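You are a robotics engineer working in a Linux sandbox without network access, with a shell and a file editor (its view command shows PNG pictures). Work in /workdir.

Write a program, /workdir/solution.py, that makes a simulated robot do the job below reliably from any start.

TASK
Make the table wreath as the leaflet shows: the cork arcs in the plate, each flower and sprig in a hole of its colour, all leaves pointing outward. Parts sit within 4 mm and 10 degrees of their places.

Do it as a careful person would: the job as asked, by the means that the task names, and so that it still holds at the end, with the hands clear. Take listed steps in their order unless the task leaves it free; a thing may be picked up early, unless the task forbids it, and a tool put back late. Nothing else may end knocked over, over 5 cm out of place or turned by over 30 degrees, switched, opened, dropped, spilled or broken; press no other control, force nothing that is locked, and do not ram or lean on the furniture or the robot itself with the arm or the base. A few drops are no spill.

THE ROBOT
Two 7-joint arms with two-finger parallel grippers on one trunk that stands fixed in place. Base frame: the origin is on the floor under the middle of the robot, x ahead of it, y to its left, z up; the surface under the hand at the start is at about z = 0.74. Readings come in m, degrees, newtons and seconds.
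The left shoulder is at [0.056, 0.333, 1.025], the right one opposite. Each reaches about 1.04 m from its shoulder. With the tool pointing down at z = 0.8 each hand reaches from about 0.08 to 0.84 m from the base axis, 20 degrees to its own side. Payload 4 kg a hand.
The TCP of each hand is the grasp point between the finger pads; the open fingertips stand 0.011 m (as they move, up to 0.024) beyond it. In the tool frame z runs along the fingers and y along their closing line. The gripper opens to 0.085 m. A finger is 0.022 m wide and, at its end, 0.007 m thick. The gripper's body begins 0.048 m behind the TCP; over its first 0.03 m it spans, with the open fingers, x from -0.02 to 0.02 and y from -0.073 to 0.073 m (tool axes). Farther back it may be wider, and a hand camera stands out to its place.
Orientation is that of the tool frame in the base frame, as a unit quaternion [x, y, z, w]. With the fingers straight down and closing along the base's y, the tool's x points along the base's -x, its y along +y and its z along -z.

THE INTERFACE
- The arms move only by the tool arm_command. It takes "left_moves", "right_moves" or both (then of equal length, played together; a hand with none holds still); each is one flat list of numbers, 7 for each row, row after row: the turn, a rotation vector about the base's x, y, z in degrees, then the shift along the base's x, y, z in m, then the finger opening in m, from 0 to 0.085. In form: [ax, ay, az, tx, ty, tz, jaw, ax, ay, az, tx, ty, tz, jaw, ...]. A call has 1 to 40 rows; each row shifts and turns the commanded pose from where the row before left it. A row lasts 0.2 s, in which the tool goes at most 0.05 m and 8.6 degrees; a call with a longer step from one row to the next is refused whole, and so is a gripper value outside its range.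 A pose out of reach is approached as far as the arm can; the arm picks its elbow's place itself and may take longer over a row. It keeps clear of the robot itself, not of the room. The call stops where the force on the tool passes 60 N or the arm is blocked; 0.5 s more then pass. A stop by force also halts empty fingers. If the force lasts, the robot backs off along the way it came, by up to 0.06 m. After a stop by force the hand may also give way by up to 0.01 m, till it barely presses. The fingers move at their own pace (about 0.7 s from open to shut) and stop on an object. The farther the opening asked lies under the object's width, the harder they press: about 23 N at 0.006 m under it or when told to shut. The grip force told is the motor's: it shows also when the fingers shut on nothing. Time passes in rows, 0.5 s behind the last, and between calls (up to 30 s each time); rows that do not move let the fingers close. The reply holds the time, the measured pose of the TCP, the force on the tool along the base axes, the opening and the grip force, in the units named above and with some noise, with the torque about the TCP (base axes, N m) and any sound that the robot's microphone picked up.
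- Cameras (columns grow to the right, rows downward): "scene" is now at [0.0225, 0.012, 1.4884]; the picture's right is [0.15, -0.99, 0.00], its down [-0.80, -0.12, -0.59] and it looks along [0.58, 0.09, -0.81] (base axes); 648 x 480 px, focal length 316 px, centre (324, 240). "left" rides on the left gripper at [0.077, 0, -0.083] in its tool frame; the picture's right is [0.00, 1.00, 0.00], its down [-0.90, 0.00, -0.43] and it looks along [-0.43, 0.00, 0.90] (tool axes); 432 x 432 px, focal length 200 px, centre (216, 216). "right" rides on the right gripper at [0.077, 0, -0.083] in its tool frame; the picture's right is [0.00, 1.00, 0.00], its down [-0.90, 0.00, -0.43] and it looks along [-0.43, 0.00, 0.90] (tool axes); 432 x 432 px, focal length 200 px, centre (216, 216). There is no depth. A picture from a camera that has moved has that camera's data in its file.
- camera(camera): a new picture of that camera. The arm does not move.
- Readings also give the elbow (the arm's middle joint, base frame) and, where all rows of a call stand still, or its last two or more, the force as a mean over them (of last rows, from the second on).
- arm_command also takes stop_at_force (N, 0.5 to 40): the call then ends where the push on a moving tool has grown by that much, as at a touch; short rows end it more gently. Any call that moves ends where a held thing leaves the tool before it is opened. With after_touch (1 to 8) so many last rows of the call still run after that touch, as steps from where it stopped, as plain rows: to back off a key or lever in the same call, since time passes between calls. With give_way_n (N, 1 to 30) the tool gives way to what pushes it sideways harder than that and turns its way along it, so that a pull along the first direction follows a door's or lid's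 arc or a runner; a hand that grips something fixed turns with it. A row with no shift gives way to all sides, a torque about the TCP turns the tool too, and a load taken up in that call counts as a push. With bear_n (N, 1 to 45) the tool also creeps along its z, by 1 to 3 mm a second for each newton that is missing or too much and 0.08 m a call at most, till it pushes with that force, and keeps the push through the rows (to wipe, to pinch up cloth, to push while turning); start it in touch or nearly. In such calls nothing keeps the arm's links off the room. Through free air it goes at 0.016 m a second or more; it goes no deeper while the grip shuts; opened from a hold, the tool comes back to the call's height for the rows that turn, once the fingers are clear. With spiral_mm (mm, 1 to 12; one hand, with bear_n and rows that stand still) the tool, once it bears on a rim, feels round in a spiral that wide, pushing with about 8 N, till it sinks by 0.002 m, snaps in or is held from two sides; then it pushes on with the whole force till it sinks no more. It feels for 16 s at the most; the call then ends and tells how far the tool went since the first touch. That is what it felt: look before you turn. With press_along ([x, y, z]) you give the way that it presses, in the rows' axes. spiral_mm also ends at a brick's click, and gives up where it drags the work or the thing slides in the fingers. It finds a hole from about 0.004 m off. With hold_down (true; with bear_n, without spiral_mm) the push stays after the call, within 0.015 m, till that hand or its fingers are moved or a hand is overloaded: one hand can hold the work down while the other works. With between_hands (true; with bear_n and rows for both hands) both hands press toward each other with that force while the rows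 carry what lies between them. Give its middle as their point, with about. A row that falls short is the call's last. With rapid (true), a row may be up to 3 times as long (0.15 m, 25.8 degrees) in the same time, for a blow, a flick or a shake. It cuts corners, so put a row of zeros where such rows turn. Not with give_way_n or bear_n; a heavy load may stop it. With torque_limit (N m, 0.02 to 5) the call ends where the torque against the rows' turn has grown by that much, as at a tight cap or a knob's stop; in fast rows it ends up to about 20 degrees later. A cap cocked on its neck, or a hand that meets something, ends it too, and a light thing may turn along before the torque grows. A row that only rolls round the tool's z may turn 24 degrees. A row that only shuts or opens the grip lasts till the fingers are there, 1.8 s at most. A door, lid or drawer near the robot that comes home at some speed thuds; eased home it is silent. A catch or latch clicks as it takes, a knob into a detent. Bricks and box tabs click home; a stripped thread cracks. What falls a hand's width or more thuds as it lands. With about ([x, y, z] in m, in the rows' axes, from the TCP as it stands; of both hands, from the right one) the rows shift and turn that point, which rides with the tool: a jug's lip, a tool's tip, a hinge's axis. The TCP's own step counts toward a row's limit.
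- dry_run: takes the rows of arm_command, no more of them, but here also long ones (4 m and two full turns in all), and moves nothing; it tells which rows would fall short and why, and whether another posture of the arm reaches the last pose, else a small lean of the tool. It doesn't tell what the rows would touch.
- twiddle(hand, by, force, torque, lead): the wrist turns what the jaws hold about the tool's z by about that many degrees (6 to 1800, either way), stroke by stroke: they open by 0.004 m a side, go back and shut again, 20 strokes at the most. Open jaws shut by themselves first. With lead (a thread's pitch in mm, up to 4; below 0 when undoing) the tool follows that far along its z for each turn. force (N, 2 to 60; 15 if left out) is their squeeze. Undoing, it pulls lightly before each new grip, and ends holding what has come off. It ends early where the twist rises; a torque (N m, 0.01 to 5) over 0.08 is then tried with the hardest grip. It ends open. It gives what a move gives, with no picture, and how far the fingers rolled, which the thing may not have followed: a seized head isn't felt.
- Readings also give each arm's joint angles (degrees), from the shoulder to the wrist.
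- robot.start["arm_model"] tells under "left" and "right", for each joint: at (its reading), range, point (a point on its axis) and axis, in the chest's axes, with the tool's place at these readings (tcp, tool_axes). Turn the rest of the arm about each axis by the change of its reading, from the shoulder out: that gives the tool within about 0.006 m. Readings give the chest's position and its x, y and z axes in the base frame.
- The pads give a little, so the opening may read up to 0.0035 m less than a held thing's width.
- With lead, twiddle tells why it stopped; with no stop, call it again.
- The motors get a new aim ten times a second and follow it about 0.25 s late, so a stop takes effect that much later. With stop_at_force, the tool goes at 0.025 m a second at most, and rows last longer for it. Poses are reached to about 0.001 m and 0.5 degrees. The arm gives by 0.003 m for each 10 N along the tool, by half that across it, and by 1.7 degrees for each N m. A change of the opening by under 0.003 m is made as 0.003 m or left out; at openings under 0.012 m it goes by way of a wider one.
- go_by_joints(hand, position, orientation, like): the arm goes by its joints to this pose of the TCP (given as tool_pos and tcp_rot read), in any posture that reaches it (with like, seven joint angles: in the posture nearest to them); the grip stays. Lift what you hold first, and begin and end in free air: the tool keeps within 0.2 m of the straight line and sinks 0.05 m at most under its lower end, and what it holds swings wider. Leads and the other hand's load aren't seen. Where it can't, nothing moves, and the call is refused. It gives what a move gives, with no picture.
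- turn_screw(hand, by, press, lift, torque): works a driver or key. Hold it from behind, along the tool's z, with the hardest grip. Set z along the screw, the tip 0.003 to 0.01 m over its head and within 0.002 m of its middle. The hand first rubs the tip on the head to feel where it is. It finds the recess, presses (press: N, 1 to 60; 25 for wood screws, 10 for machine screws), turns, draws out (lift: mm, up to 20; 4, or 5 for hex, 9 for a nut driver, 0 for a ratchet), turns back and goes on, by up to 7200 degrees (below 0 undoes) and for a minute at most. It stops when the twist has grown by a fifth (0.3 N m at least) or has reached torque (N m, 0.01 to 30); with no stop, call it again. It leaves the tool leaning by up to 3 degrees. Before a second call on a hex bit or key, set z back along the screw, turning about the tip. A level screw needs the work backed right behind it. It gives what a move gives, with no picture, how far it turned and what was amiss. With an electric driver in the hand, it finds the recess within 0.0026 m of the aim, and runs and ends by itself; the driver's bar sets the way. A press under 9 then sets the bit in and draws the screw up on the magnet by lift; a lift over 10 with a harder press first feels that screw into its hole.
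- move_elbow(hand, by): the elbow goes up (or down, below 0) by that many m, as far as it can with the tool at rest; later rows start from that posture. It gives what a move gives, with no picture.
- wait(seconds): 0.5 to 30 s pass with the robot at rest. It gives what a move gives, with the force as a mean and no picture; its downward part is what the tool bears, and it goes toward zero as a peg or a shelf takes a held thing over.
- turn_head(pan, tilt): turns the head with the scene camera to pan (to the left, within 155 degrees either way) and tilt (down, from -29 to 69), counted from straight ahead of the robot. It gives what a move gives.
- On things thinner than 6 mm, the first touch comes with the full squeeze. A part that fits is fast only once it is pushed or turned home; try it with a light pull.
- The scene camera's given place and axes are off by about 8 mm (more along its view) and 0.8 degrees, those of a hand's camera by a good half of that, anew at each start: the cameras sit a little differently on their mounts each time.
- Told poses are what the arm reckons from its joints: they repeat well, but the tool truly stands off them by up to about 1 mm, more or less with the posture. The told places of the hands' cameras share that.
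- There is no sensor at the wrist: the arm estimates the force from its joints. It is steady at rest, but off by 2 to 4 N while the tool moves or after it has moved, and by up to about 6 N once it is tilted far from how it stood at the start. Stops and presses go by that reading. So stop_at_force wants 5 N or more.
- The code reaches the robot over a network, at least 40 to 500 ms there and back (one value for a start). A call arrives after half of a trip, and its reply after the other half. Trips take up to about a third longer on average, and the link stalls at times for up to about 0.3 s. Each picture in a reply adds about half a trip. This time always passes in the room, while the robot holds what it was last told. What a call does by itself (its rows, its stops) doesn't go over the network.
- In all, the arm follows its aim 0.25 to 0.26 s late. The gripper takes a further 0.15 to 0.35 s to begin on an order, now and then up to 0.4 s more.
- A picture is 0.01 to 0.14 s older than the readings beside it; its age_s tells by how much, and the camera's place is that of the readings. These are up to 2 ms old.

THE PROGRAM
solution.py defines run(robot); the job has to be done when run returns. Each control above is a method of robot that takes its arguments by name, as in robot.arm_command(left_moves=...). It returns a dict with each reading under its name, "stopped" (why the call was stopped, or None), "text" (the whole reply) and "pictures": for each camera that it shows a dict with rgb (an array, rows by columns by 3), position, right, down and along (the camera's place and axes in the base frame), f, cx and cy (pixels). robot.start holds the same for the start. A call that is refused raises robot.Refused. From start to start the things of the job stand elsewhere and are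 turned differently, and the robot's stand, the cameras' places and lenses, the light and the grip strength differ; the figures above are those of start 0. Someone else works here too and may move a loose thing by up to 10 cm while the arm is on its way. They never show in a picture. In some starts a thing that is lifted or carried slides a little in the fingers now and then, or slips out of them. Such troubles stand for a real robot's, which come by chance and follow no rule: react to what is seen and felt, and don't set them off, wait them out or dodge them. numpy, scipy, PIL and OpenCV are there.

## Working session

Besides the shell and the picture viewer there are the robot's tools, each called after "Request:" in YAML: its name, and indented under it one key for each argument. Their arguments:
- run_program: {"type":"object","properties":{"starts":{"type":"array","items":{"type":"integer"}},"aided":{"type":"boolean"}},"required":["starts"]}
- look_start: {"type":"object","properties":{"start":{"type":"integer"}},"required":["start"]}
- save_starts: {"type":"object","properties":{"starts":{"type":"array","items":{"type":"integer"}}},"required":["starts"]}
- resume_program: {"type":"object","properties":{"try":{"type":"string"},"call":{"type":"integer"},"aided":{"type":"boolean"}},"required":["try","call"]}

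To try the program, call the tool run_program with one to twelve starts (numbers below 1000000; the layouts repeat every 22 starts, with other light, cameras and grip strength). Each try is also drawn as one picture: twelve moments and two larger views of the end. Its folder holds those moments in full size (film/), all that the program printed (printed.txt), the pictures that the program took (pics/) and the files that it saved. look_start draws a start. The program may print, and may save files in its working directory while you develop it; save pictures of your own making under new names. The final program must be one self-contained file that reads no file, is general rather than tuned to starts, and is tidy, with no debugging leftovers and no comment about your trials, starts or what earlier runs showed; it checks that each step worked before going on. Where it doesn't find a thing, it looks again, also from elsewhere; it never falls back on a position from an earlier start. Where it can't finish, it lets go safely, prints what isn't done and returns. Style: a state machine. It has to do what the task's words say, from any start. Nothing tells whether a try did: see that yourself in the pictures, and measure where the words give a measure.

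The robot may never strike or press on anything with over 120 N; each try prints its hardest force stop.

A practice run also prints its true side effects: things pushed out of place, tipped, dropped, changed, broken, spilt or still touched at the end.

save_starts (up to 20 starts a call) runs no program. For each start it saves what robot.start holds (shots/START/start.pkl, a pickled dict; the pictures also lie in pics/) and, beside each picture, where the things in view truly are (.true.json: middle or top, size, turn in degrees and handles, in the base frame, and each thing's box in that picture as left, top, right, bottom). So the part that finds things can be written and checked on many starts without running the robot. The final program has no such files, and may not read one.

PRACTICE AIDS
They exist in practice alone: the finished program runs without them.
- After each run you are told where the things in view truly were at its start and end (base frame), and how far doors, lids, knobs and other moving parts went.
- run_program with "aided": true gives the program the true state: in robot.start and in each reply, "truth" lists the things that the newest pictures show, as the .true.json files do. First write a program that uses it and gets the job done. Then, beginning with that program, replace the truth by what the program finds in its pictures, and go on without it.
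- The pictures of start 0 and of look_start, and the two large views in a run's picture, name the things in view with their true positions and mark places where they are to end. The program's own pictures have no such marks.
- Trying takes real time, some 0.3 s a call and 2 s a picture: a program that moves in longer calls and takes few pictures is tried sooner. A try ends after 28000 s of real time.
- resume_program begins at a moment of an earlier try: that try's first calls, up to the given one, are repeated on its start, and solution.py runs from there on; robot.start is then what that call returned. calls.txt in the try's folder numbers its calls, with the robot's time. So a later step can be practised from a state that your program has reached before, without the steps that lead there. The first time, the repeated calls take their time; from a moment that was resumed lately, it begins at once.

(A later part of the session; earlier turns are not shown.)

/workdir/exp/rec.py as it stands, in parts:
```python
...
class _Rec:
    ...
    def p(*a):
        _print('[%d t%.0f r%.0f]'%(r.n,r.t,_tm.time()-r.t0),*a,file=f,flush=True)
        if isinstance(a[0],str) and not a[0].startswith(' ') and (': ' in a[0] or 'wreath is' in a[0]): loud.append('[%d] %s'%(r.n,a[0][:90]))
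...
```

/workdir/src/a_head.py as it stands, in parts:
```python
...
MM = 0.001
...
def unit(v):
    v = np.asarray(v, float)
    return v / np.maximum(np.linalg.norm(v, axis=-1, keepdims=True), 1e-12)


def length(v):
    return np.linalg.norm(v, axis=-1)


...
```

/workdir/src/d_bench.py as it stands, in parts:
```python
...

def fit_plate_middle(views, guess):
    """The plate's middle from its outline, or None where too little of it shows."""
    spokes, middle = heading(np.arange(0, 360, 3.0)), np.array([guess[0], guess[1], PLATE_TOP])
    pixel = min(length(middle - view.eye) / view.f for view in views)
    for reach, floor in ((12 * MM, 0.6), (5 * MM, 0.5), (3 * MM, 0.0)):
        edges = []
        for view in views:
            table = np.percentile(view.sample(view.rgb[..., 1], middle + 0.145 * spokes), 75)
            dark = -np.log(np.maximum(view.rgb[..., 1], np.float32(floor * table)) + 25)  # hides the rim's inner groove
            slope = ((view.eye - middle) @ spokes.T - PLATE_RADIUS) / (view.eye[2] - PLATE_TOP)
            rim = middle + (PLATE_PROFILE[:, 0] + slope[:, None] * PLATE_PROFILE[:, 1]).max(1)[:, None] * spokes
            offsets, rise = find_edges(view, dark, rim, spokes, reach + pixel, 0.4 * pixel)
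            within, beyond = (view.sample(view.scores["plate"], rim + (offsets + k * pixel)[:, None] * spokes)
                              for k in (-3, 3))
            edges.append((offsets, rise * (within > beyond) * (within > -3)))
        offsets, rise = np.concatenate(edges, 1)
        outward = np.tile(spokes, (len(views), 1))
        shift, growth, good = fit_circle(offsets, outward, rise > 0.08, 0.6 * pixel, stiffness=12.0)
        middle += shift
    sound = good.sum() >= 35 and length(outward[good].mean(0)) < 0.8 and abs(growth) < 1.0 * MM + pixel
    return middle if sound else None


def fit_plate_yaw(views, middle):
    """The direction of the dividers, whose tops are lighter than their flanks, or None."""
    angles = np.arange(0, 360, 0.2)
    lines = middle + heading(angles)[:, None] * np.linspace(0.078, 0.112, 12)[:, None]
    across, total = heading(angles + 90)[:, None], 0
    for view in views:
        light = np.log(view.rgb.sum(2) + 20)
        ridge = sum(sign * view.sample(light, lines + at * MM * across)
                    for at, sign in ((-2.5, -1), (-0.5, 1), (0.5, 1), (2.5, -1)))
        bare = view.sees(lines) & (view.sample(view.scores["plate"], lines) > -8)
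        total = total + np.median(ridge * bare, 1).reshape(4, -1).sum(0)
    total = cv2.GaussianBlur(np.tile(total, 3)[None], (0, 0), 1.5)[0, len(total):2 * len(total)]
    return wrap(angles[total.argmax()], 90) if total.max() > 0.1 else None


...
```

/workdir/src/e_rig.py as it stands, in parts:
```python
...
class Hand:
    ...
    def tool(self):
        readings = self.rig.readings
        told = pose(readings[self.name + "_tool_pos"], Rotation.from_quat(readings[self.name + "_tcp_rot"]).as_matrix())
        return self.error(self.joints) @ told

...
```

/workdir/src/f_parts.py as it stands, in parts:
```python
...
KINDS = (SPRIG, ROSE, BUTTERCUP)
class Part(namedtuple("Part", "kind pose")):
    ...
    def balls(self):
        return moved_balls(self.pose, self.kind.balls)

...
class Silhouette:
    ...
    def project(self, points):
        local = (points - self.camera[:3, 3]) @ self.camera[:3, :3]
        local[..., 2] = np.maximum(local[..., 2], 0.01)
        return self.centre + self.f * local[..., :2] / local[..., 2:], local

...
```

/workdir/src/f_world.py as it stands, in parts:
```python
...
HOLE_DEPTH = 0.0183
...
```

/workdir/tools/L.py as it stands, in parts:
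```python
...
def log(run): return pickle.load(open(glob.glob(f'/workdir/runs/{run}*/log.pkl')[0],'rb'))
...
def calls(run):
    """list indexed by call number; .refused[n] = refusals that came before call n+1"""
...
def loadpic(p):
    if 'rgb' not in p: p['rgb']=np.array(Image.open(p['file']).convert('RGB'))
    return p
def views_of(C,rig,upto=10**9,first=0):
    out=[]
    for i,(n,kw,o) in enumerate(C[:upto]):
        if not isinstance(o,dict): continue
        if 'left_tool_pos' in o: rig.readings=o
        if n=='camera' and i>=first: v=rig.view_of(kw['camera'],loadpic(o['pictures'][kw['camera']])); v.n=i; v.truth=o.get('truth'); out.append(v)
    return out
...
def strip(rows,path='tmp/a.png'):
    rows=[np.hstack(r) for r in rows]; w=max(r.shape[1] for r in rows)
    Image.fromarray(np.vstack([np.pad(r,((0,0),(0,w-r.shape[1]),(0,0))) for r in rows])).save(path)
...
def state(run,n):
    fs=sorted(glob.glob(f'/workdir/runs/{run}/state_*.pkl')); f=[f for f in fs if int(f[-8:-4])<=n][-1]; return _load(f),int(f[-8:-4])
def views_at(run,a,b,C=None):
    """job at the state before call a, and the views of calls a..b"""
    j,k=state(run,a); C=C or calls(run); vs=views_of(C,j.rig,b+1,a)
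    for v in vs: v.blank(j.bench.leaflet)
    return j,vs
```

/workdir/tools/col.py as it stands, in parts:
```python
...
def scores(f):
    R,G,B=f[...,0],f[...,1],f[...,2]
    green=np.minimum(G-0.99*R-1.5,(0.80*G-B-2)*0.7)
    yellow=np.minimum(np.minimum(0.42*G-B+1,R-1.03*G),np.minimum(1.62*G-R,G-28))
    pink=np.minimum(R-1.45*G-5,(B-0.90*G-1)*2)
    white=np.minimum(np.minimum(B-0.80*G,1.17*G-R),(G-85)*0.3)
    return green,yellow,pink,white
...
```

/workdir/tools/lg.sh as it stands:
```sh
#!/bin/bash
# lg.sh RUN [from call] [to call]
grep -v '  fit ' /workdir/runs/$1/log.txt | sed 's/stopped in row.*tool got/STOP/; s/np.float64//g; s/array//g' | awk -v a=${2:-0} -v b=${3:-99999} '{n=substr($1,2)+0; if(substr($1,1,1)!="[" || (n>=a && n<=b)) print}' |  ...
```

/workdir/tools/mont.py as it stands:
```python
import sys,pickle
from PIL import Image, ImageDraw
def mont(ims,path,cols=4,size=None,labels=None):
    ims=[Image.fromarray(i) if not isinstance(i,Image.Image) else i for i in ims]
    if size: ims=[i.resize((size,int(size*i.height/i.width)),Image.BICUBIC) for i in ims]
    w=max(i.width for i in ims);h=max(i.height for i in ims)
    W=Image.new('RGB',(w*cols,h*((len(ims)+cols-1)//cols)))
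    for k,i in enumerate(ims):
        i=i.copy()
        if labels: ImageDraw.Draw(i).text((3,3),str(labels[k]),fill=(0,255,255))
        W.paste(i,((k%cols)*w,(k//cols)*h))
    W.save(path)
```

View /workdir/tmp/a.png

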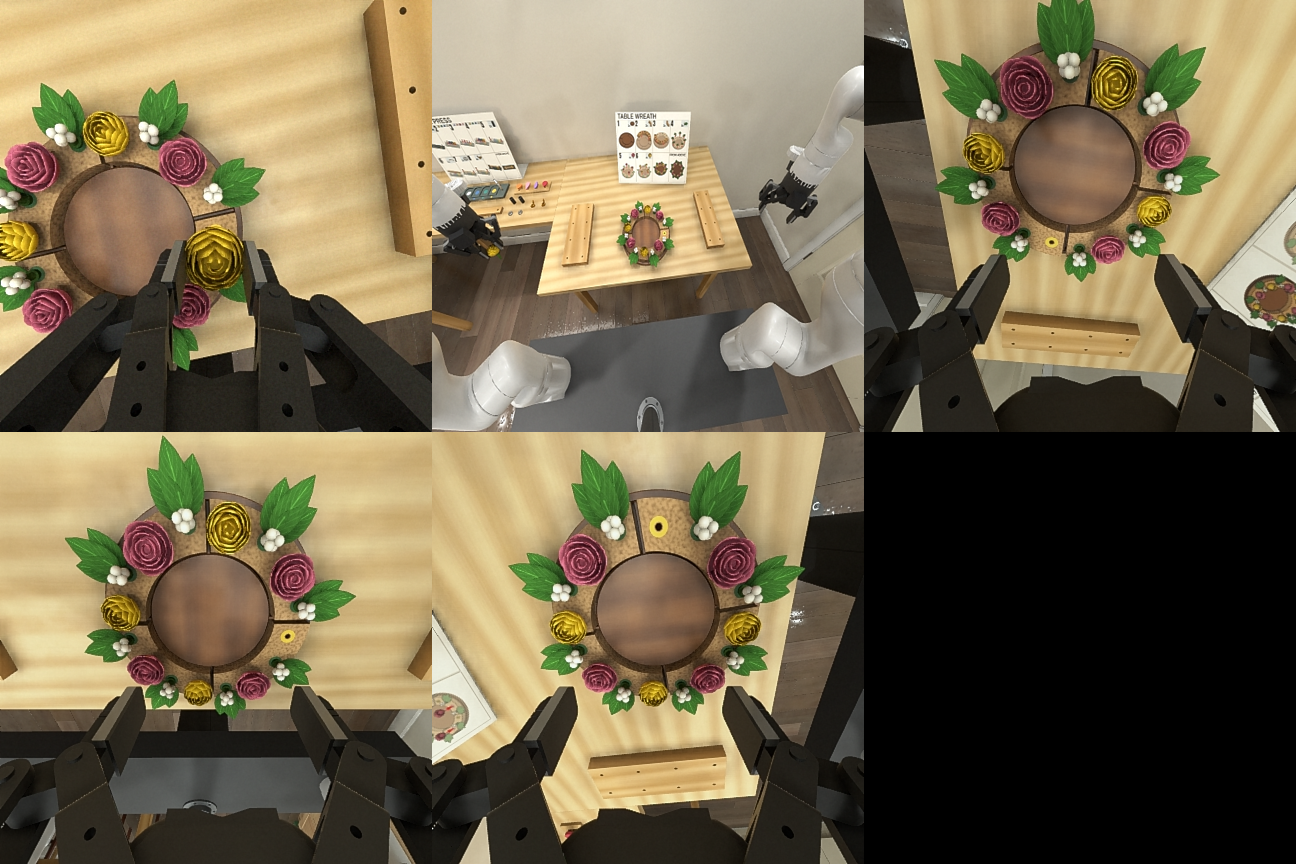

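```bash
cd /workdir && cat src/c_vision.py src/g_travel.py && cat > tmp/p.py <<'E'
import sys; sys.path.insert(0,'tools')
from L import *
import L
src=open('src/d_bench.py').read()
a=src.index('def fit_plate_middle'); b=src.index('def fit_plate_yaw')
exec(src[a:b].replace("    sound =","    print(good.sum(), length(outward[good].mean(0)).round(2), round(growth/MM,2), round(pixel/MM,2), middle)\n    sound ="),L.__dict__)
C=calls('018_start4')
for a,b in ((821,825),(842,846),(1060,1072)):
    j,vs=views_at('018_start4',a,b,C)
    print(len(vs),j.bench.plate[:2,3]); L.fit_plate_middle(vs,j.bench.plate[:3,3])
C=calls('018_start13')
j,vs=views_at('018_start13',742,747,C)
print(len(vs),j.bench.plate[:2,3]); L.fit_plate_middle(vs,j.bench.plate[:3,3])
E
python3 tmp/p.py
```

```text
# ---------------------------------------------------------------- pictures

TABLE_TINT = np.array([1.217, 1.0, 0.684])


def colour_scores(rgb):
    """For each colour of the job a picture that is positive where a pixel has that colour."""
    R, G, B = np.moveaxis(rgb, -1, 0)
    return {
        "green": np.minimum(G - (0.84 + 0.0008 * G) * R - 1, 0.7 * (0.78 * G - B - 1.5)),
        "yellow": np.minimum.reduce([0.36 * G - B - 2, R - 1.08 * G, 1.55 * G - R, G - 36]),
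        "pink": np.maximum(np.minimum(R - 1.45 * G - 5, 2 * (B - 0.90 * G - 1)),
                           np.minimum(R - 1.95 * G - 8, 2 * (B - 0.68 * G - 1))),
        "white": np.minimum.reduce([B - 0.80 * G, 1.17 * G - R, 0.3 * (G - 85)]),
        "plate": np.minimum.reduce([R - 1.32 * G, 0.88 * G - B, B - 0.36 * G, R - 25]),
    }


class View:
    """A picture with the pose of its camera (x to the right, y down, z along the view)."""

    def __init__(self, camera, picture, gain):
        self.camera, self.f = camera, picture["f"]
        self.centre = np.array([picture["cx"], picture["cy"]]) - 0.5
        axes = Rotation.from_matrix(np.stack([picture["right"], picture["down"], picture["along"]], 1))
        self.pose = self.told = pose(picture["position"], axes.as_matrix())
        self.joints = None
        self.rgb = picture["rgb"].astype(np.float32) * np.float32(gain)
        self.blocked = np.zeros(self.rgb.shape[:2], np.uint8)
        self.scores = colour_scores(cv2.GaussianBlur(self.rgb, (0, 0), 0.6))

    @property
    def eye(self):
        return self.pose[:3, 3]

    def project(self, points):
        """Pixels and depths of points."""
        local = (np.asarray(points) - self.eye) @ self.pose[:3, :3]
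        depth = np.maximum(local[..., 2], MM)
        return self.centre + self.f * local[..., :2] / depth[..., None], depth

    def on_level(self, pixels, z):
        """Where the rays through pixels meet the height z."""
        flat = (np.asarray(pixels, float) - self.centre) / self.f
        rays = np.concatenate([flat, np.ones_like(flat[..., :1])], -1) @ self.pose[:3, :3].T
        return self.eye + rays * (z - self.eye[2]) / np.minimum(rays[..., 2:], -1e-3)

    def sample(self, image, points, outside=0.0):
        return sample(image, self.project(points)[0], outside)

    def sees(self, points):
        return self.sample(self.blocked, points, outside=1) == 0

    def block(self, points):
        """Marks the outline of these points as hidden."""
        pixels, depth = self.project(points)
        if depth.max() > 5 * MM:
            cv2.fillConvexPoly(self.blocked, cv2.convexHull(np.clip(pixels, -2e4, 2e4).astype(np.int32)), 1)

    def blank(self, balls):
        """Takes the colours of a thing out of the picture, and marks it as hidden."""
        ahead = balls[self.project(balls[:, :3])[1] > 0.02, :3]
        if len(ahead):
            outline = np.zeros_like(self.blocked)
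            pixels = self.project(ahead[:, None] + 6 * MM * CORNERS)[0].reshape(-1, 2)
            cv2.fillConvexPoly(outline, cv2.convexHull(np.clip(pixels, -2e4, 2e4).astype(np.int32)), 1)
            self.blocked |= outline
            for score in self.scores.values():
                score[outline > 0] = -9


def sample(image, pixels, outside=0.0):
    """An image's values between its pixels."""
    flat = np.clip(pixels, -1e4, 1e4).astype(np.float32).reshape(-1, 2)
    grid = np.concatenate([flat, np.zeros((-len(flat) % 256, 2), np.float32)]).reshape(-1, 256, 2)
    values = cv2.remap(image, grid, None, cv2.INTER_LINEAR, borderValue=(outside,) * 3)
    return values.reshape(-1, *image.shape[2:])[:len(flat)].reshape(pixels.shape[:-1] + image.shape[2:])


def level_grid(xs, ys, z):
    return np.stack(np.broadcast_arrays(np.asarray(xs)[:, None], np.asarray(ys)[None, :], z), -1)


def white_balance(view):
    """The gains that give the table its known tint."""
    top = level_grid(np.linspace(0.3, 0.7, 60), np.linspace(-0.35, 0.45, 120), TABLE).reshape(-1, 3)
    seen = view.sample(view.rgb, top[view.sees(top)]) + 1
    wood = seen[(seen[:, 1] > np.percentile(seen[:, 1], 35)) & (seen[:, 2] < 0.92 * seen[:, 0])]
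    return TABLE_TINT / np.median(wood / wood[:, 1:2], 0)


def find_edges(view, image, points, outward, reach, step):
    """How far outward from the points the image falls most steeply, and by how much it falls there."""
    offsets = np.arange(-reach, reach + step / 2, step)
    along = points[:, None] + offsets[:, None] * outward[:, None]
    profile = view.sample(image, along)
    fall = cv2.GaussianBlur(profile[:, :-4] - profile[:, 4:], (5, 1), 0)
    rows, peak = np.arange(len(points)), fall[:, 1:-1].argmax(1) + 1
    before, top, after = (fall[rows, peak + k] for k in (-1, 0, 1))
    between = np.clip(0.5 * (after - before) / np.maximum(2 * top - before - after, 1e-6), -1, 1)
    return offsets[peak + 2] + step * between, top * view.sees(along).all(1)


def fit_circle(offsets, outward, usable, slack, stiffness=0.5):
    """The shift and growth of a circle that explain its edge offsets, and the edges that agree."""
    design = np.column_stack([outward[:, :2], np.ones(len(outward))])
    weight = usable.astype(float)
    for scale in (4, 3, 2, 1.5, 1, 1):
        normal = design.T * weight @ design + np.diag([0.05, 0.05, stiffness])
        fit = np.linalg.solve(normal, design.T @ (weight * offsets))
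        miss = np.abs(offsets - design @ fit)
        weight = usable / (1 + (miss / (scale * slack)) ** 2) ** 2
    return np.append(fit[:2], 0), fit[2], usable & (miss < 1.5 * slack)


RING_RADIUS = {"green": 7.9 * MM, "pink": 8.55 * MM, "yellow": 8.3 * MM}
RING_CONTRAST = {"green": (-1.0, 0.8, 0.0), "pink": (0.3, -1.0, 0.9), "yellow": (0.0, 0.8, -1.0)}


def measure_ring(view, colour, guess):
    """The middle of the coloured ring round a hole, or None where it does not show well."""
    image = view.rgb @ np.float32(RING_CONTRAST[colour])
    outward, middle = heading(np.arange(0, 360, 7.5)), np.array(guess, float)
    pixel = length(middle - view.eye) / view.f
    for reach in (5 * MM, 3 * MM, 2.5 * MM):
        offsets, fall = find_edges(view, image, middle + RING_RADIUS[colour] * outward, outward,
                                   reach + pixel, 0.35 * pixel)
        shift, growth, good = fit_circle(offsets, outward, fall > max(5.0, 0.3 * np.median(fall)), 0.4 * pixel)
        middle += shift
    round_enough = good.mean() > 0.55 and length(outward[good].mean(0)) < 0.5
    return middle if round_enough and abs(growth) < 0.7 * MM + 0.3 * pixel else None

# ---------------------------------------------------------------- moving about over the table

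FLIGHT = 0.078  # the height over the table above which nothing on it stands, bar the leaflet


def camera_pose(target, distance, azimuth, elevation, lift=10.0):
    """The tool pose whose camera sees the target from there, `lift` degrees above the picture's middle."""
    ray = heading(azimuth) * np.cos(np.radians(elevation)) - Z * np.sin(np.radians(elevation))
    right = heading(azimuth + 90.0)
    axes = turn(right, -lift) @ np.stack([right, np.cross(ray, right), ray], 1)
    return pose(target - distance * ray, axes) @ inverse(CAMERA_MOUNT)


class Pilot:
    """Takes the hands from place to place, clear of the things on the table, the leaflet and each other."""

    def __init__(self, bench):
        self.bench = bench
        self.resting = set()

    def hazards(self, hand):
        other = hand.other
        return np.concatenate([self.bench.leaflet, moved_balls(other.tool, np.concatenate(
            [box_edges(other.boxes), other.load]))])

    @staticmethod
    def room(hand, T, hazards):
        """How much room a hand on its way has to spare at the pose T."""
        boxes, load = hand.boxes, moved_balls(T, hand.load)
        spare = min(headroom(T, boxes) - FLIGHT, clearance(T, boxes, hazards, 0.05) - 0.012)
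        if len(load):
            gaps = cKDTree(hazards[:, :3]).query(load[:, :3])[0] - load[:, 3]
            spare = min(spare, (load[:, 2] - load[:, 3]).min() - TABLE - FLIGHT, gaps.min() - 0.025)
        return spare

    def travel(self, hand, q, detours=3):
        self.resting.discard(hand.name)
        hazards = self.hazards(hand)
        way = np.linspace(hand.joints, q, 17)
        tools = hand.arm.forward(way)[0]
        spare = np.array([self.room(hand, T, hazards) for T in tools])
        worst = spare.argmin()
        if spare[worst] > min(0, spare[0], spare[-1]) - 4 * MM:
            return hand.swing(q)
        ways_out = unit([Z, Z - X, Z + hand.side * Y, hand.side * Y, -X])
        aside = np.array([shifted(tools[worst], far * out) for far in (0.04, 0.08, 0.13, 0.2) for out in ways_out])
        for T, via, strain in zip(aside, *hand.arm.refine(aside, np.tile(way[worst], (len(aside), 1)), relax=False)):
            if detours and np.isfinite(strain) and self.room(hand, T, hazards) > 0.02:
                self.travel(hand, via, detours - 1)
                return self.travel(hand, q, detours - 1)
        raise Setback(f"no clear way for the {hand.name} hand")

    def options(self, hand, targets, costs):
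        """The targets that the hand can go to, cheapest first, as (number, posture)."""
        q, strain = hand.arm.solve(targets)
        total = strain + np.abs(q - hand.joints).max(1) / 120 + costs
        hazards = self.hazards(hand)
        return ((k, q[k]) for k in np.argsort(total)
                if np.isfinite(total[k]) and self.room(hand, targets[k], hazards) >= 0)

    def go(self, hand, targets, costs=0.0):
        """Goes to the easiest of the targets and tells which one that was."""
        for k, q in itertools.islice(self.options(hand, np.array(targets), costs), 4):
            try:
                self.travel(hand, q)
                return k
            except Setback as setback:
                print("trying another way:", setback)
        raise Setback(f"the {hand.name} hand can't get there")

    def rise(self, hand, back=0.0):
        """Draws a hand back along its fingers, and then straight up till it and its load are over all things."""
        T = hand.tool @ pose(-back * Z)
        load = moved_balls(T, hand.load)
        lowest = min([headroom(T, hand.boxes), *(load[:, 2] - load[:, 3] - TABLE)])
        if back or lowest < FLIGHT:
            hand.line(T, shifted(T, max(FLIGHT + 4 * MM - lowest, 0) * Z), step=0.02)

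    def rest(self, hand):
        """Takes a hand out of the way, to its own side."""
        if hand.name not in self.resting:
            places = [pose((0.34, hand.side * 0.5, 1.0), turn(Z, yaw) @ DOWN) for yaw in range(0, 360, 30)]
            try:
                self.go(hand, places)
            except Setback:
                hand.line(shifted(hand.tool, 0.07 * (Z + hand.side * Y)))
                self.go(hand, places)
            self.resting.add(hand.name)

    def aim_camera(self, hand, target, distance, elevation, azimuth_cost, lift=10.0):
        """Turns the hand's camera on the target, and tells the azimuth that it looks along."""
        if hand.jaw < OPEN and not len(hand.load):
            hand.grip(OPEN)
        choices = [(azimuth, elevation + more, distance * farther,
                    azimuth_cost(azimuth) + abs(more) / 8 + 6 * (farther - 1))
                   for azimuth in range(-180, 180, 20) for more in (0, -14, 14) for farther in (1, 1.25)]
        targets = [camera_pose(target, far, azimuth, high, lift) for azimuth, high, far, _ in choices]
        k = self.go(hand, targets, np.array([choice[3] for choice in choices]))
        return choices[k][0]

    def look(self, hand):
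        view = hand.rig.look(hand.name)
        view.blank(self.bench.leaflet)
        return view

    def look_along(self, hand, target, distance, elevation, azimuth):
        self.aim_camera(hand, target, distance, elevation, lambda a: abs(wrap(a - azimuth)) / 12, lift=14.0)
        return hand.rig.look(hand.name)

    def look_round(self, hand, target, distance, elevation, count=2):
        """Views of the target from sides that lie well apart."""
        views, taken = [], []
        for _ in range(count):
            taken.append(self.aim_camera(hand, target, distance, elevation,
                                         lambda a: sum(max(0, 95 - abs(wrap(a - b))) / 6 for b in taken)))
            views.append(self.look(hand))
        return views
3 [ 0.4734 -0.0319]
29 0.07 -0.12 1.21 [ 0.4741 -0.0319  0.756 ]
3 [ 0.4734 -0.0319]
30 0.09 -0.11 1.21 [ 0.4738 -0.032   0.756 ]
6 [ 0.4736 -0.032 ]
80 0.12 -0.13 1.25 [ 0.4744 -0.032   0.756 ]
3 [0.5598 0.0151]
33 0.34 -0.14 1.17 [0.5601 0.0149 0.756 ]
```

```bash
cd /workdir && grep -n "def picture_shift" -A32 src/f_parts.py; grep -n "def fit_held_part" -A48 src/f_parts.py; for r in 1 8 11; do W=150 tools/lg.sh 018_start$r | grep -B3 'did not go into' | grep -v '\] [a-z_]*$'; done; cat runs/018_start*/log.txt | grep ' shift ' | awk '{print $(NF-1)}' | sort -n | head -40 | tr '\n' ' '
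```

```text
404:def picture_shift(before, after, points):
405-    """How far (m) a held thing at these points of the later view has moved between two views of its hand."""
406-    pixels, depths = after.project(points)
407-    mask = np.zeros_like(after.blocked)
408-    cv2.fillConvexPoly(mask, cv2.convexHull(pixels.astype(np.int32)), 1)
409-    coloured = np.logical_or.reduce([before.scores[colour] > 0 for colour in ("green", "white", "pink", "yellow")])
410-    rows, columns = np.nonzero((mask > 0) & (before.blocked == 0) & coloured)
411-    if len(rows) < 60:
412-        return np.inf
413-    old, new = (np.log(view.rgb + 15) for view in (before, after))
414-    old, new = (image - cv2.GaussianBlur(image, (0, 0), 5) for image in (old, new))
415-    shifts = np.array(list(itertools.product(range(-9, 10), repeat=2)))
416-    patch = unit(old[rows, columns].ravel())
417-    match = np.array([patch @ unit(new[(rows + down) % len(new), (columns + right) % new.shape[1]].ravel())
418-                      for down, right in shifts])
419-    print("  shift", shifts[match.argmax()], match.max().round(2), match[len(match) // 2].round(2))  # DEV
420-    return length(shifts[match.argmax()]) * depths.mean() / after.f if match.max() > 0.4 else np.inf
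383:def fit_held_part(sights, kind, guess, grasp):
384-    """A held part's pose in the tool frame, from views that each come with the tool's pose at the time.
385-
386-    The last view is that of the holding hand; the other hand took all others from one place.
387-    """
388-    silhouettes = [Silhouette(view, kind, apply(guess, kind.middle), tool) for view, tool in sights]
389-    fitter = Fitter(silhouettes, pinched=kind.pinched[grasp.family])
390-    stayed = fitter.judge(fitter.refine(fitter.refine(guess)))
391-    slipped = fitter.best(slipped_poses(kind, guess, (tip_reach(grasp.width) - 6 * MM) * Z), 3)
392-    fit = slipped if slipped.score > stayed.score + 0.1 * abs(stayed.score) else stayed
393-    was, before = fit is slipped, fit.pose  # DEV
394-    if len(silhouettes) > 2:
395-        fit = fitter.judge(fitter.refine(fit.pose, unsure=silhouettes[:-1]))
396-    missed = [Fitter([silhouette]).judge(fit.pose).missed for silhouette in silhouettes]
397-    print("  held", "slipped" if was else "", "tip", ((fit.pose - before)[:3, 3] / MM).round(1), np.round(fit[2:4], 2), np.round(missed, 2), "mid", np.round(apply(fit.pose, kind.middle) / MM, 1), "moved", np.round((apply(fit.pose, kind.middle) - apply(guess, kind.middle)) / MM, 1), difference(guess, fit.pose)[1].round(1))  # DEV
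398-    _show("held", silhouettes, fit.pose)  # DEV
399-    if fit.missed > 0.18 or fit.seen < 0.15 or max(missed) > 0.3:
400-        raise Setback(f"the held {kind.name} does not show clearly")
401-    return fit.pose
402-
403-
404-def picture_shift(before, after, points):
405-    """How far (m) a held thing at these points of the later view has moved between two views of its hand."""
406-    pixels, depths = after.project(points)
407-    mask = np.zeros_like(after.blocked)
408-    cv2.fillConvexPoly(mask, cv2.convexHull(pixels.astype(np.int32)), 1)
409-    coloured = np.logical_or.reduce([before.scores[colour] > 0 for colour in ("green", "white", "pink", "yellow")])
410-    rows, columns = np.nonzero((mask > 0) & (before.blocked == 0) & coloured)
411-    if len(rows) < 60:
412-        return np.inf
413-    old, new = (np.log(view.rgb + 15) for view in (before, after))
414-    old, new = (image - cv2.GaussianBlur(image, (0, 0), 5) for image in (old, new))
415-    shifts = np.array(list(itertools.product(range(-9, 10), repeat=2)))
416-    patch = unit(old[rows, columns].ravel())
417-    match = np.array([patch @ unit(new[(rows + down) % len(new), (columns + right) % new.shape[1]].ravel())
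418-                      for down, right in shifts])
419-    print("  shift", shifts[match.argmax()], match.max().round(2), match[len(match) // 2].round(2))  # DEV
420-    return length(shifts[match.argmax()]) * depths.mean() / after.f if match.max() > 0.4 else np.inf
[721 t1674 r1590]   rings (0, 3) 3 1 [-0.1  0.3] [-0.1  0.3]
[724 t1680 r1596]   shift [0 0] 0.27 0.27
[724 t1680 r1596]   over -0.9 None slide inf lateral [ 0.3 -0.1  0.9] [0. 0. 0.]
[724 t1680 r1596] plant: the buttercup did not go into its hole
--
[739 t1720 r1630]   rings (0, 3) 4 1 [ 0.4 -0.3] [ 0.4 -0.3]
[743 t1726 r1637]   shift [0 0] 0.36 0.36
[743 t1726 r1637]   over -0.7 None slide inf lateral [-0.8  0.5  0.7] [0. 0. 0.]
[743 t1726 r1637] plant: the buttercup did not go into its hole
[755 t1655 r1591]   rings (0, 3) 2 1 [ 0.1 -0.1] [ 0.1 -0.1]
[760 t1661 r1599]   shift [0 0] 0.28 0.28
[760 t1661 r1599]   over -1.2 None slide inf lateral [-0.4 -0.   1.2] [0. 0. 0.]
[760 t1661 r1599] plant: the buttercup did not go into its hole
[955 t2259 r2049]   rings (1, 3) 2 1 [-0.4 -0.7] [-0.4 -0.7]
[961 t2268 r2058]   shift [0 0] 0.4 0.4
[961 t2268 r2058]   over -1.3 None slide inf lateral [ 0.  -0.6  1.3] [0. 0. 0.]
[961 t2268 r2058] plant: the buttercup did not go into its hole
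0.27 0.28 0.36 0.4 0.44 0.44 0.46 0.48 0.48 0.49 0.49 0.5 0.5 0.51 0.52 0.52 0.59 0.61 0.62 0.63 0.64 0.64 0.64 0.66 0.66 0.68 0.68 0.68 0.69 0.7 0.7 0.71 0.71 0.72 0.73 0.73 0.73 0.73 0.74 0.74 
```

```bash
cd /workdir && cat > tmp/p.py <<'E'
import sys; sys.path.insert(0,'tools')
from L import *
rows=[]
for run,a,b in (('018_start1',721,724),('018_start1',739,743),('018_start8',755,760),('018_start11',955,961)):
    C=calls(run); r=[]
    for n in (a,b):
        nm,kw,o=C[n]; p=loadpic(o['pictures'][kw['camera']]); r.append(cv2.resize(p['rgb'][180:340,136:296],(320,320),interpolation=cv2.INTER_CUBIC))
    rows.append(r)
strip([rows[0]+rows[1],rows[2]+rows[3]])
E
python3 tmp/p.py
```

```text
(no output)
```

View /workdir/tmp/a.png

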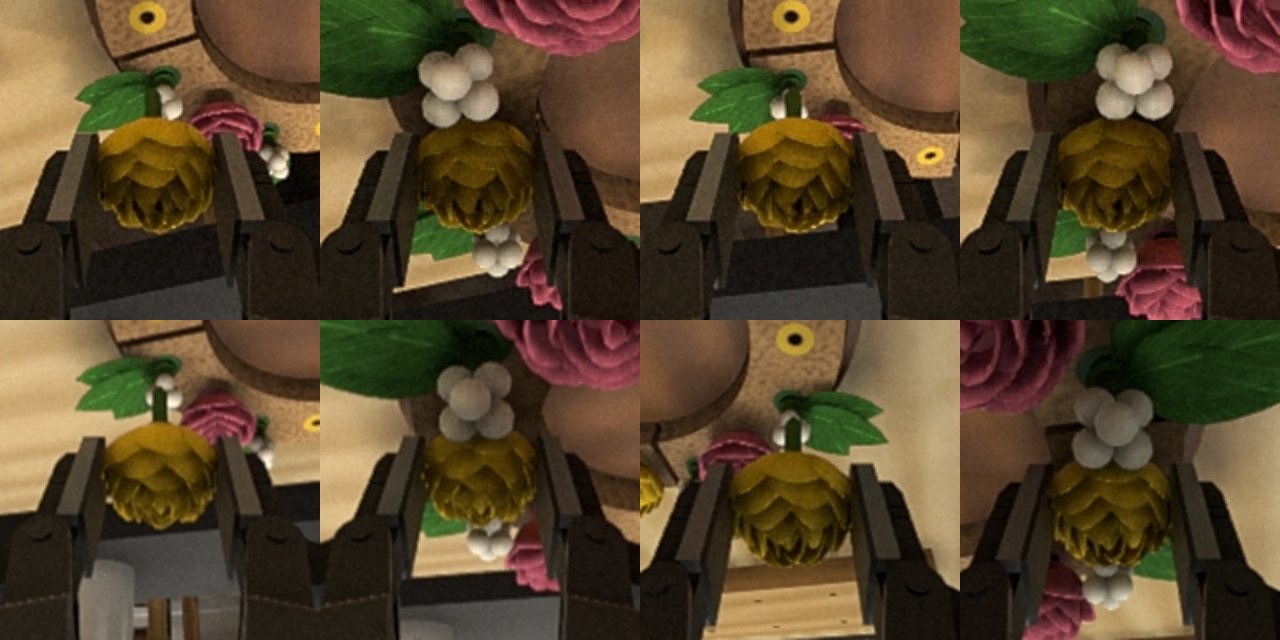

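```bash
cd /workdir && nproc && cat exp/rec.py | head -120; sed -n 1,110p src/f_parts.py
```

```text
2

# ---- dev only
import pickle as _pk, time as _tm, os as _os, glob as _gl
np.set_printoptions(precision=4,suppress=True,linewidth=170,legacy='1.25')
_PREP=None; _LIMIT=10**9; _RESUME=None; _STOP=None
exec(open('/workdir/exp/state.py').read())
class _Rec:
    def __init__(s,r):
        s._r=r; s.Refused=r.Refused; s.start=r.start; s._f=open('calls.pkl','wb'); s.n=0; s.t=0; s._put('start',{},r.start); s.t0=_tm.time(); s.truth={}; s.spent={}
    def _put(s,name,kw,o):
        if isinstance(o,dict):
            o=dict(o); s.t=o.get('t',s.t)
            if 'pictures' in o: o['pictures']={c:{k:v for k,v in p.items() if k!='rgb'} for c,p in o['pictures'].items()}
        _pk.dump((name,kw,o),s._f); s._f.flush()
    def __getattr__(s,name):
        def call(**kw):
            t=_tm.time()
            try: o=getattr(s._r,name)(**kw)
            except s.Refused as e: s._put(name,kw,str(e)); print('  REFUSED',name,str(e)[:150]); raise
            s.truth=o.get('truth') or s.truth; s.n+=1; s._put(name,kw,o); a=s.spent.setdefault(name,[0,0]); a[0]+=1; a[1]+=_tm.time()-t
            if s.n>=_LIMIT: raise KeyError('call limit')
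            if o.get('heard'): print('HEARD: '+o['heard'])
            if o.get('stopped') and 'stop_at_force' not in kw: print('  STOPPED',name,o['stopped'][:90])
            return o
        return call
def _state(job,state):
    if state.__name__ not in ('choose','carry','recover'): print(state.__name__)
    if state.__name__=='choose':
        _dump(job,'state_%04d.pkl'%job.rig.robot.n)
        if _STOP and eval(_STOP): raise KeyError('stop condition')
_print=print
def run(robot):
    import traceback
    r=_N[0]=_Rec(robot); f=open('log.txt','w'); loud=[]
    def p(*a):
        _print('[%d t%.0f r%.0f]'%(r.n,r.t,_tm.time()-r.t0),*a,file=f,flush=True)
        if isinstance(a[0],str) and not a[0].startswith(' ') and (': ' in a[0] or 'wreath is' in a[0]): loud.append('[%d] %s'%(r.n,a[0][:90]))
    globals()['print']=p
    try:
        if _RESUME:
            job=_load('/workdir/runs/%s/state_%04d.pkl'%_RESUME,r); r.n=_RESUME[1]; open('resumed.txt','w').write('%s %d'%_RESUME)
        else: job=Job(r)
        if _PREP: exec(_PREP)
        job.run()
    except Exception: f.write(traceback.format_exc()); loud.append(traceback.format_exc()[-300:] if 'KeyError' not in traceback.format_exc()[-40:] else 'limit')
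    finally: p('END',{k:(v[0],round(v[1])) for k,v in r.spent.items()},'cpu %.0f'%_tm.process_time()); _print(' | '.join(loud[:6]+(['...%d...'%len(loud)]+loud[-2:] if len(loud)>6 else [])),'real %.0f'%(_tm.time()-r.t0))

# ---------------------------------------------------------------- sprigs, roses and buttercups

def circle_of_balls(count, radius, z, size, phase=0.0):
    return [(*(radius * heading(phase + 360.0 * k / count))[:2], z, size) for k in range(count)]


def stem_balls(collar):
    return ([(0, 0, 1.5, 1.6)] + [(0, 0, z, 2.9) for z in np.arange(3.4, collar, 2.0)]
            + circle_of_balls(8, 4.1, collar + 2, 2.0))


def leaf_balls():
    half = np.array([(3, 0), (3.5, 7), (7, 13.5), (13, 19), (20, 22), (27, 22.5), (35, 21), (42, 18.5), (39, 10.5),
                     (47, 6.5), (55.5, 0)], float)
    outline = np.concatenate([half, half[-2::-1] * (1, -1)])
    sheet = np.zeros((60 * 4, 50 * 4), np.uint8)
    cv2.fillPoly(sheet, [np.round((outline + (0, 25))[:, ::-1] * 4).astype(np.int32)], 1)
    depth = cv2.distanceTransform(sheet, cv2.DIST_L2, 5) / 4
    rim = max(cv2.findContours((depth > 1.1).astype(np.uint8), cv2.RETR_LIST, cv2.CHAIN_APPROX_NONE)[0], key=len)
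    inner = [(x, y) for x in range(22, 240, 18) for y in range(10, 200, 18) if depth[x, y] > 3.5]
    places = np.concatenate([rim[::8, 0, ::-1], inner]) / 4 - (0, 25)
    return [(x, y, 22 + 0.137 * (x - 5), 1.3) for x, y in places]


def head_balls(profile):
    return [ball for radius, z, size in profile
            for ball in circle_of_balls(max(1, int(7.5 * radius / size)), radius, z, size, 7.0 * z)]


class Kind:
    """A kind of part: a green stem with a coloured crown, made up of balls (x, y, z, radius)."""

    def __init__(self, name, hole, colour, green, crown, middle, width):
        self.name, self.hole, self.colour = name, hole, colour
        self.balls = np.array(green + crown) * MM
        self.green = np.arange(len(self.balls)) < len(green)
        self.leafy = self.balls[:, 0].max() > 0.03
        self.middle, self.width, self.height = middle * MM * Z, width * MM, self.balls[:, 2:].sum(1).max()
        self.pinched = {"crown": [self.middle], "stem": [2 * MM * Z, 14 * MM * Z],
                        "leaf": MM * np.array([(15, 0, 23.4), (40, -15, 26.8), (40, 15, 26.8)])}
        self.on_leaf = self.green & (self.balls[:, 3] < 1.4 * MM)
        areas = [(self.green & ~self.on_leaf, 200 if self.leafy else 350), (self.on_leaf, 1700), (~self.green, 400)]
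        self.areas = sum(area * group / max(group.sum(), 1) for group, area in areas)


SPRIG = Kind("sprig", "green", "white", stem_balls(18.5) + [(0, 0, z, 3.9) for z in (24.5, 27, 29.5)] + leaf_balls(),
             circle_of_balls(3, 5.2, 42.6, 4.4, 180) + circle_of_balls(3, 5.2, 35.3, 4.4), 39.0, 17.8)
ROSE = Kind("rose", "pink", "pink", stem_balls(19.5),
            head_balls([(0, 35, 12), (7, 30, 6.5), (12.5, 36, 6.5), (15, 41, 4.3), (7, 43, 4.5)]), 38.0, 39.2)
BUTTERCUP = Kind("buttercup", "yellow", "yellow", stem_balls(19.5),
                 head_balls([(0, 35, 12), (7, 30, 6.5), (11.3, 35.5, 6.5), (10, 41.5, 4.8)]), 36.5, 36.3)
KINDS = (SPRIG, ROSE, BUTTERCUP)


class Part(namedtuple("Part", "kind pose")):
    @property
    def middle(self):
        return apply(self.pose, self.kind.middle)

    @property
    def balls(self):
        return moved_balls(self.pose, self.kind.balls)

    @property
    def centre(self):
        return self.balls[:, :3].mean(0)

    @property
    def tilt(self):
        return angle_between(self.pose[:3, 2], Z)


def solid(mask):
    """The mask without its cracks and small holes."""
    mask = cv2.morphologyEx(mask.astype(np.uint8), cv2.MORPH_CLOSE, np.ones((3, 3), np.uint8))
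    _, labels, stats, _ = cv2.connectedComponentsWithStats(1 - mask, connectivity=4)
    return (mask > 0) | (stats[:, cv2.CC_STAT_AREA] < 150)[labels]


def signed_distance(mask):
    mask = mask.astype(np.uint8)
    return cv2.distanceTransform(1 - mask, cv2.DIST_L2, 5) - cv2.distanceTransform(mask, cv2.DIST_L2, 5) + mask - 0.5


def matted(mask, rgb):
    """The mask with each pixel near its edge given to the side whose colour it is nearer to."""
    mask = mask.astype(np.uint8)
    around = cv2.dilate(mask, cv2.getStructuringElement(cv2.MORPH_ELLIPSE, (7, 7)))
    core = cv2.erode(mask, np.ones((3, 3), np.uint8))
    edge = np.nonzero(around - core)
    sides = [cv2.blur(np.dstack([rgb, np.ones_like(rgb[..., 0])]) * side[..., None], (11, 11))[edge]
             for side in (mask, 1 - around)]
    inside, outside = (length(rgb[edge] - side[:, :3] / np.maximum(side[:, 3:], 1e-4)) for side in sides)
    core[edge] = inside < outside
    return core > 0


class Silhouette:
    """What one view shows of a part near a place, at twice the picture's resolution.

    Each of the lists `strays`, `slopes`, `support` and `outlines` has one entry for the green and one for the crown.
    """

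    ZOOM = 2

    def __init__(self, view, kind, near, carrier=np.eye(4)):
        pixel, depth = view.project(apply(carrier, near))
        self.view, self.kind, self.weight = view, kind, min(1.0, 0.16 / depth)
        self.camera = inverse(carrier) @ view.pose
```

```bash
cd /workdir && cat > tmp/p.py <<'E'
import sys,re; sys.path.insert(0,'tools')
from L import *
def shift2(before, after, part, erode):
    pixels, depths = after.project(part.balls[part.kind.balls[:, 2] > HOLE_DEPTH + 5*MM, :3])
    mask = np.zeros_like(after.blocked)
    cv2.fillConvexPoly(mask, cv2.convexHull(pixels.astype(np.int32)), 1)
    mask &= (before.scores[part.kind.colour] > 0) | (before.scores[part.kind.hole] > 0)
    mask &= before.blocked == 0
    rows, columns = np.nonzero(cv2.erode(mask, np.ones((erode, erode), np.uint8)))
    if len(rows) < 20: return (99,99),0,len(rows)
    old, new = (np.log(view.rgb + 15) for view in (before, after))
    old, new = (image - cv2.GaussianBlur(image, (0, 0), 5) for image in (old, new))
    shifts = np.array(list(itertools.product(range(-9, 10), repeat=2)))
    patch = unit(old[rows, columns].ravel())
    match = np.array([patch @ unit(new[(rows + down) % len(new), (columns + right) % new.shape[1]].ravel()) for down, right in shifts])
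    return tuple(shifts[match.argmax()]), match.max(), len(rows)
print(open('exp/state.py').read()[-1500:])
E
python3 tmp/p.py
```

```text
    for o in s.outlines[0]: cv2.circle(im,tuple(np.round((o-c)*k+size/2).astype(int).tolist()),1,(255,255,0),-1)
    return im
def _show(tag,sils,P):
    from PIL import Image
    k=sils[0].kind; near=apply(P,[0.018*k.leafy,0,0.026]); row=[]
    for s in sils: row+=[draw(s.view,[Part(k,P)],near,0.045,160,s.view.pose@inverse(s.camera)),sil(s,P,size=160)]
    if _N[0]: Image.fromarray(np.hstack(row)).save('show_%04d_%s.png'%(_N[0].n,tag))
_N=[None]
def _truth(near,bench=None):
    T=getattr(_N[0],'truth',None) or []
    t=min([t for t in T if 'cork' not in t['name'] and 'plate' not in t['name']],key=lambda t:length(t['centre']-near),default=None)
    if t is None or length(t['centre']-near)>0.02: return ''
    yaw=t['yaw']; out='TRUE %s %s'%(t['centre'],{k:v for k,v in t.items() if 'tilt' in k or 'lean' in k})
    pl=[p for p in T if 'plate' in p['name']]
    if bench and pl and 'sprig' in t['name']:
        a=bearing(np.array(t['centre'])-pl[0]['centre']); out+=' twist %.1f'%wrap(yaw-(11.25+45*round((a-11.25-pl[0]['yaw'])/45)+pl[0]['yaw']))
    return out
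def _held(s,sights):
    if _N[0]:
        with open('held.pkl','ab') as f: _pk.dump(dict(n=_N[0].n,kind=s.held.kind.name,family=s.held.grasp.family,width=s.held.grasp.width,prior=s.held.pose,hand=s.held.hand.name,sights=[(v.n,v.camera,v.pose,np.packbits(v.raw_blocked),s.rig.gains[v.camera],t) for v,t in sights],parts=[(p.kind.name,p.pose) for p in [*s.bench.loose_parts,*s.bench.planted.values()]],leaflet=s.bench.leaflet),f)
```

```bash
cd /workdir && cat tools/heldtest.py | head -30; sed -i '$d' tmp/p.py; cat >> tmp/p.py <<'E'
res=[]
for s in (1,2,4,6,8,9,11,12,13,15,16,17):
    run=f'018_start{s}'; C=calls(run); H=[]
    with open(f'runs/{run}/held.pkl','rb') as f:
        while True:
            try: H.append(pickle.load(f))
            except EOFError: break
    lines=[re.match(r'\[(\d+) .*?\] +shift \[ *(-?\d+) +(-?\d+)\] (\S+)',l) for l in open(f'runs/{run}/log.txt')]
    lines=[(int(m[1]),(int(m[2]),int(m[3])),float(m[4])) for m in lines if m]
    j,_=state(run,400); prev=None
    def view(n):
        v=views_of(C,j.rig,n+1,n)[0]; return v, j.rig.hands[v.camera].tool
    last=None
    for n,sh,m in lines:
        h=[h for h in H if h['n']<n][-1]
        if h is not last: before=h['sights'][-1][0]; hover=n
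        else: before=hover
        last=h
        vb,_=view(before); va,tool=view(n); kind={k.name:k for k in KINDS}[h['kind']]
        part=Part(kind,tool@h['prior'])
        r=[shift2(vb,va,part,e) for e in (1,3,5)]
        res.append((s,n,kind.name,sh,m,r))
        if m<0.6 or min(x[1] for x in r)<0.6 or any(x[0]!=sh for x in r): print(s,n,kind.name,sh,m,[(tuple(map(int,x[0])),round(float(x[1]),2),x[2]) for x in r],flush=True)
for k in KINDS:
    print(k.name,[np.percentile([r[4] if e<0 else r[5][e][1] for r in res if r[2]==k.name],[0,2,10,50]).round(2) for e in (-1,0,1,2)])
E
time python3 tmp/p.py
```

```text
import sys; sys.path.insert(0,'/workdir/tools')
import L,os
from L import *
K={k.name:k for k in KINDS}
def entries(run):
    if os.path.exists(f'/workdir/tmp/held_{run}.pkl'): return pickle.load(open(f'/workdir/tmp/held_{run}.pkl','rb'))
    out=[]
    with open(f'/workdir/runs/{run}/held.pkl','rb') as f:
        while True:
            try: out.append(pickle.load(f))
            except EOFError: return out
def sights_of(C,e,blank=True):
    S=[]
    for n,cam,P,bl,gain,t in e['sights']:
        v=View(cam,loadpic(C[n][2]['pictures'][cam]),gain); v.pose=P; v.blocked=bl.copy() if bl.ndim==2 else np.unpackbits(bl).reshape(432,432); S.append((v,t))
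        for k,p in e['parts']:
            if blank and (k=='sprig' or k==e['kind']): v.blank(Part(K[k],p).balls)
    return S
if __name__=='__main__':
    run=sys.argv[1]; C=calls(run); pick=eval(sys.argv[2]) if len(sys.argv)>2 else None; rows=[]
    def show(tag,sils,P):
        k=sils[0].kind; near=apply(P,[0.018*k.leafy,0,0.026]); rows.append([x for s in sils for x in (draw(s.view,[Part(k,P)],near,0.045,200,s.view.pose@inverse(s.camera)),sil(s,P,size=200))])
    if pick: L._show=show
    for e in entries(run):
        if pick and e['n'] not in pick: continue
        print(e['n'],e['kind'][:4],e['family'],end='')
        try: T=fit_held_part(sights_of(C,e),K[e['kind']],e['prior'],Grasp(e['family'],None,e['width'],0,0,0))
        except Setback as x: print('     REJECT')
    if pick: strip(rows)
1 277 sprig (0, 0) 0.68 [((0, 0), 0.67, 889), ((1, 0), 0.51, 613), ((-1, 0), 0.46, 455)]
1 409 sprig (0, 0) 0.66 [((0, 0), 0.67, 842), ((0, 0), 0.62, 602), ((0, 0), 0.59, 461)]
1 724 buttercup (0, 0) 0.27 [((0, 0), 0.77, 830), ((0, 0), 0.78, 573), ((0, 0), 0.77, 373)]
1 743 buttercup (0, 0) 0.36 [((0, 0), 0.83, 845), ((0, 0), 0.82, 575), ((0, 0), 0.82, 385)]
2 312 sprig (0, 0) 0.5 [((9, 0), 0.21, 848), ((9, -1), 0.23, 663), ((9, -2), 0.28, 538)]
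2 388 sprig (1, 0) 0.61 [((4, 0), 0.37, 935), ((9, 3), 0.4, 740), ((6, -1), 0.4, 596)]
2 540 sprig (0, 0) 0.49 [((0, 0), 0.37, 819), ((4, 0), 0.36, 626), ((-1, 0), 0.42, 494)]
6 270 sprig (0, 0) 0.9 [((0, 0), 0.93, 1487), ((0, 0), 0.92, 1142), ((0, -1), 0.91, 858)]
6 444 sprig (0, 0) 0.48 [((-4, 0), 0.32, 878), ((6, -1), 0.3, 709), ((9, 2), 0.39, 575)]
8 330 sprig (0, 0) 0.76 [((1, 0), 0.5, 817), ((5, -1), 0.4, 595), ((-2, 0), 0.36, 449)]
8 472 sprig (0, 0) 0.91 [((-1, 0), 0.83, 824), ((0, 0), 0.89, 597), ((0, 0), 0.89, 440)]
8 476 sprig (0, 0) 0.44 [((-4, 0), 0.31, 792), ((9, 2), 0.31, 580), ((9, 3), 0.39, 443)]
8 760 buttercup (0, 0) 0.28 [((0, 0), 0.77, 909), ((0, 0), 0.77, 713), ((0, 0), 0.77, 521)]
9 828 buttercup (0, 0) 0.46 [((0, 0), 0.93, 885), ((0, 0), 0.93, 719), ((0, 0), 0.93, 574)]
11 283 sprig (0, 0) 0.63 [((-4, 0), 0.33, 933), ((6, -1), 0.32, 705), ((2, 5), 0.31, 541)]
11 450 sprig (-4, 0) 0.71 [((-4, 0), 0.6, 833), ((-4, 0), 0.66, 609), ((-3, 0), 0.79, 455)]
11 655 rose (0, -1) 0.59 [((0, -1), 0.54, 1758), ((0, -1), 0.52, 1366), ((0, -1), 0.53, 987)]
11 961 buttercup (0, 0) 0.4 [((0, 0), 0.87, 1028), ((0, 0), 0.88, 810), ((0, 0), 0.88, 599)]
11 974 buttercup (0, 0) 0.74 [((1, 0), 0.66, 1057), ((1, 0), 0.68, 901), ((1, 0), 0.7, 756)]
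11 978 buttercup (0, 0) 0.48 [((0, 0), 0.91, 1029), ((0, 0), 0.91, 826), ((0, 0), 0.91, 624)]
12 208 sprig (0, 0) 0.81 [((0, 0), 0.63, 783), ((0, 0), 0.55, 565), ((-1, 0), 0.64, 418)]
12 372 sprig (-3, -1) 0.85 [((-3, -1), 0.87, 770), ((-3, 0), 0.94, 471), ((-3, -1), 0.96, 256)]
12 418 sprig (0, 0) 0.85 [((0, 0), 0.56, 745), ((-1, 0), 0.46, 537), ((0, 0), 0.44, 398)]
12 424 sprig (-3, 0) 0.49 [((-4, 0), 0.3, 792), ((5, -1), 0.37, 596), ((5, -1), 0.41, 451)]
12 821 buttercup (0, 0) 0.81 [((0, 0), 0.78, 713), ((0, 0), 0.79, 460), ((1, 0), 0.8, 255)]
13 393 sprig (0, 0) 0.91 [((-1, 0), 0.76, 919), ((-1, 0), 0.71, 728), ((-1, 0), 0.69, 572)]
13 399 sprig (0, 0) 0.62 [((2, 0), 0.44, 974), ((3, 0), 0.46, 782), ((3, -1), 0.43, 621)]
13 534 sprig (0, 0) 0.72 [((0, 0), 0.68, 602), ((0, 0), 0.54, 304), ((1, 2), 0.75, 140)]
13 540 sprig (0, 0) 0.52 [((0, 0), 0.77, 487), ((0, 0), 0.8, 269), ((0, 0), 0.83, 143)]
13 787 buttercup (0, 0) 0.86 [((0, 0), 0.85, 1125), ((-1, 0), 0.88, 951), ((-1, 0), 0.88, 788)]
15 183 sprig (0, 0) 0.94 [((0, 0), 0.88, 913), ((0, 0), 0.85, 676), ((-1, 0), 0.86, 507)]
15 463 sprig (-3, 0) 0.44 [((7, -1), 0.38, 998), ((9, 1), 0.46, 758), ((9, 3), 0.47, 605)]
15 744 buttercup (0, 0) 0.52 [((0, 0), 0.83, 948), ((0, 0), 0.83, 649), ((0, 0), 0.81, 394)]
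16 403 sprig (0, 0) 0.86 [((0, 0), 0.69, 837), ((0, 0), 0.58, 640), ((0, 0), 0.65, 512)]
16 407 sprig (0, 0) 0.78 [((-2, 0), 0.68, 831), ((-1, 0), 0.64, 645), ((-1, 0), 0.6, 506)]
17 311 sprig (0, 0) 0.5 [((-3, 0), 0.32, 880), ((-2, 0), 0.28, 688), ((0, 0), 0.33, 550)]
17 354 sprig (0, 0) 0.88 [((0, 0), 0.67, 1140), ((0, 0), 0.61, 804), ((-1, 0), 0.64, 565)]
17 512 sprig (0, 0) 0.84 [((0, 0), 0.87, 359), ((0, 0), 0.86, 149), ((1, 0), 0.88, 39)]
17 565 sprig (0, 0) 0.51 [((0, 0), 0.91, 329), ((0, 0), 0.9, 131), ((-1, -1), 0.9, 24)]
17 701 rose (-5, 0) 0.64 [((-5, 0), 0.63, 1931), ((-5, 0), 0.63, 1633), ((-5, 1), 0.68, 1298)]
17 813 buttercup (0, 0) 0.83 [((0, 0), 0.82, 1063), ((-1, 0), 0.82, 736), ((-1, 0), 0.84, 513)]
sprig [array([0.44, 0.49, 0.72, 0.88]), array([0.21, 0.32, 0.68, 0.92]), array([0.23, 0.32, 0.65, 0.92]), array([0.28, 0.38, 0.7 , 0.92])]
rose [array([0.59, 0.7 , 0.8 , 0.88]), array([0.54, 0.69, 0.79, 0.9 ]), array([0.52, 0.69, 0.8 , 0.9 ]), array([0.53, 0.7 , 0.8 , 0.89])]
buttercup [array([0.27, 0.37, 0.73, 0.87]), array([0.64, 0.69, 0.77, 0.87]), array([0.66, 0.72, 0.79, 0.9 ]), array([0.7 , 0.73, 0.78, 0.89])]
real	2m25.344s
user	1m40.993s
sys	0m17.402s
```

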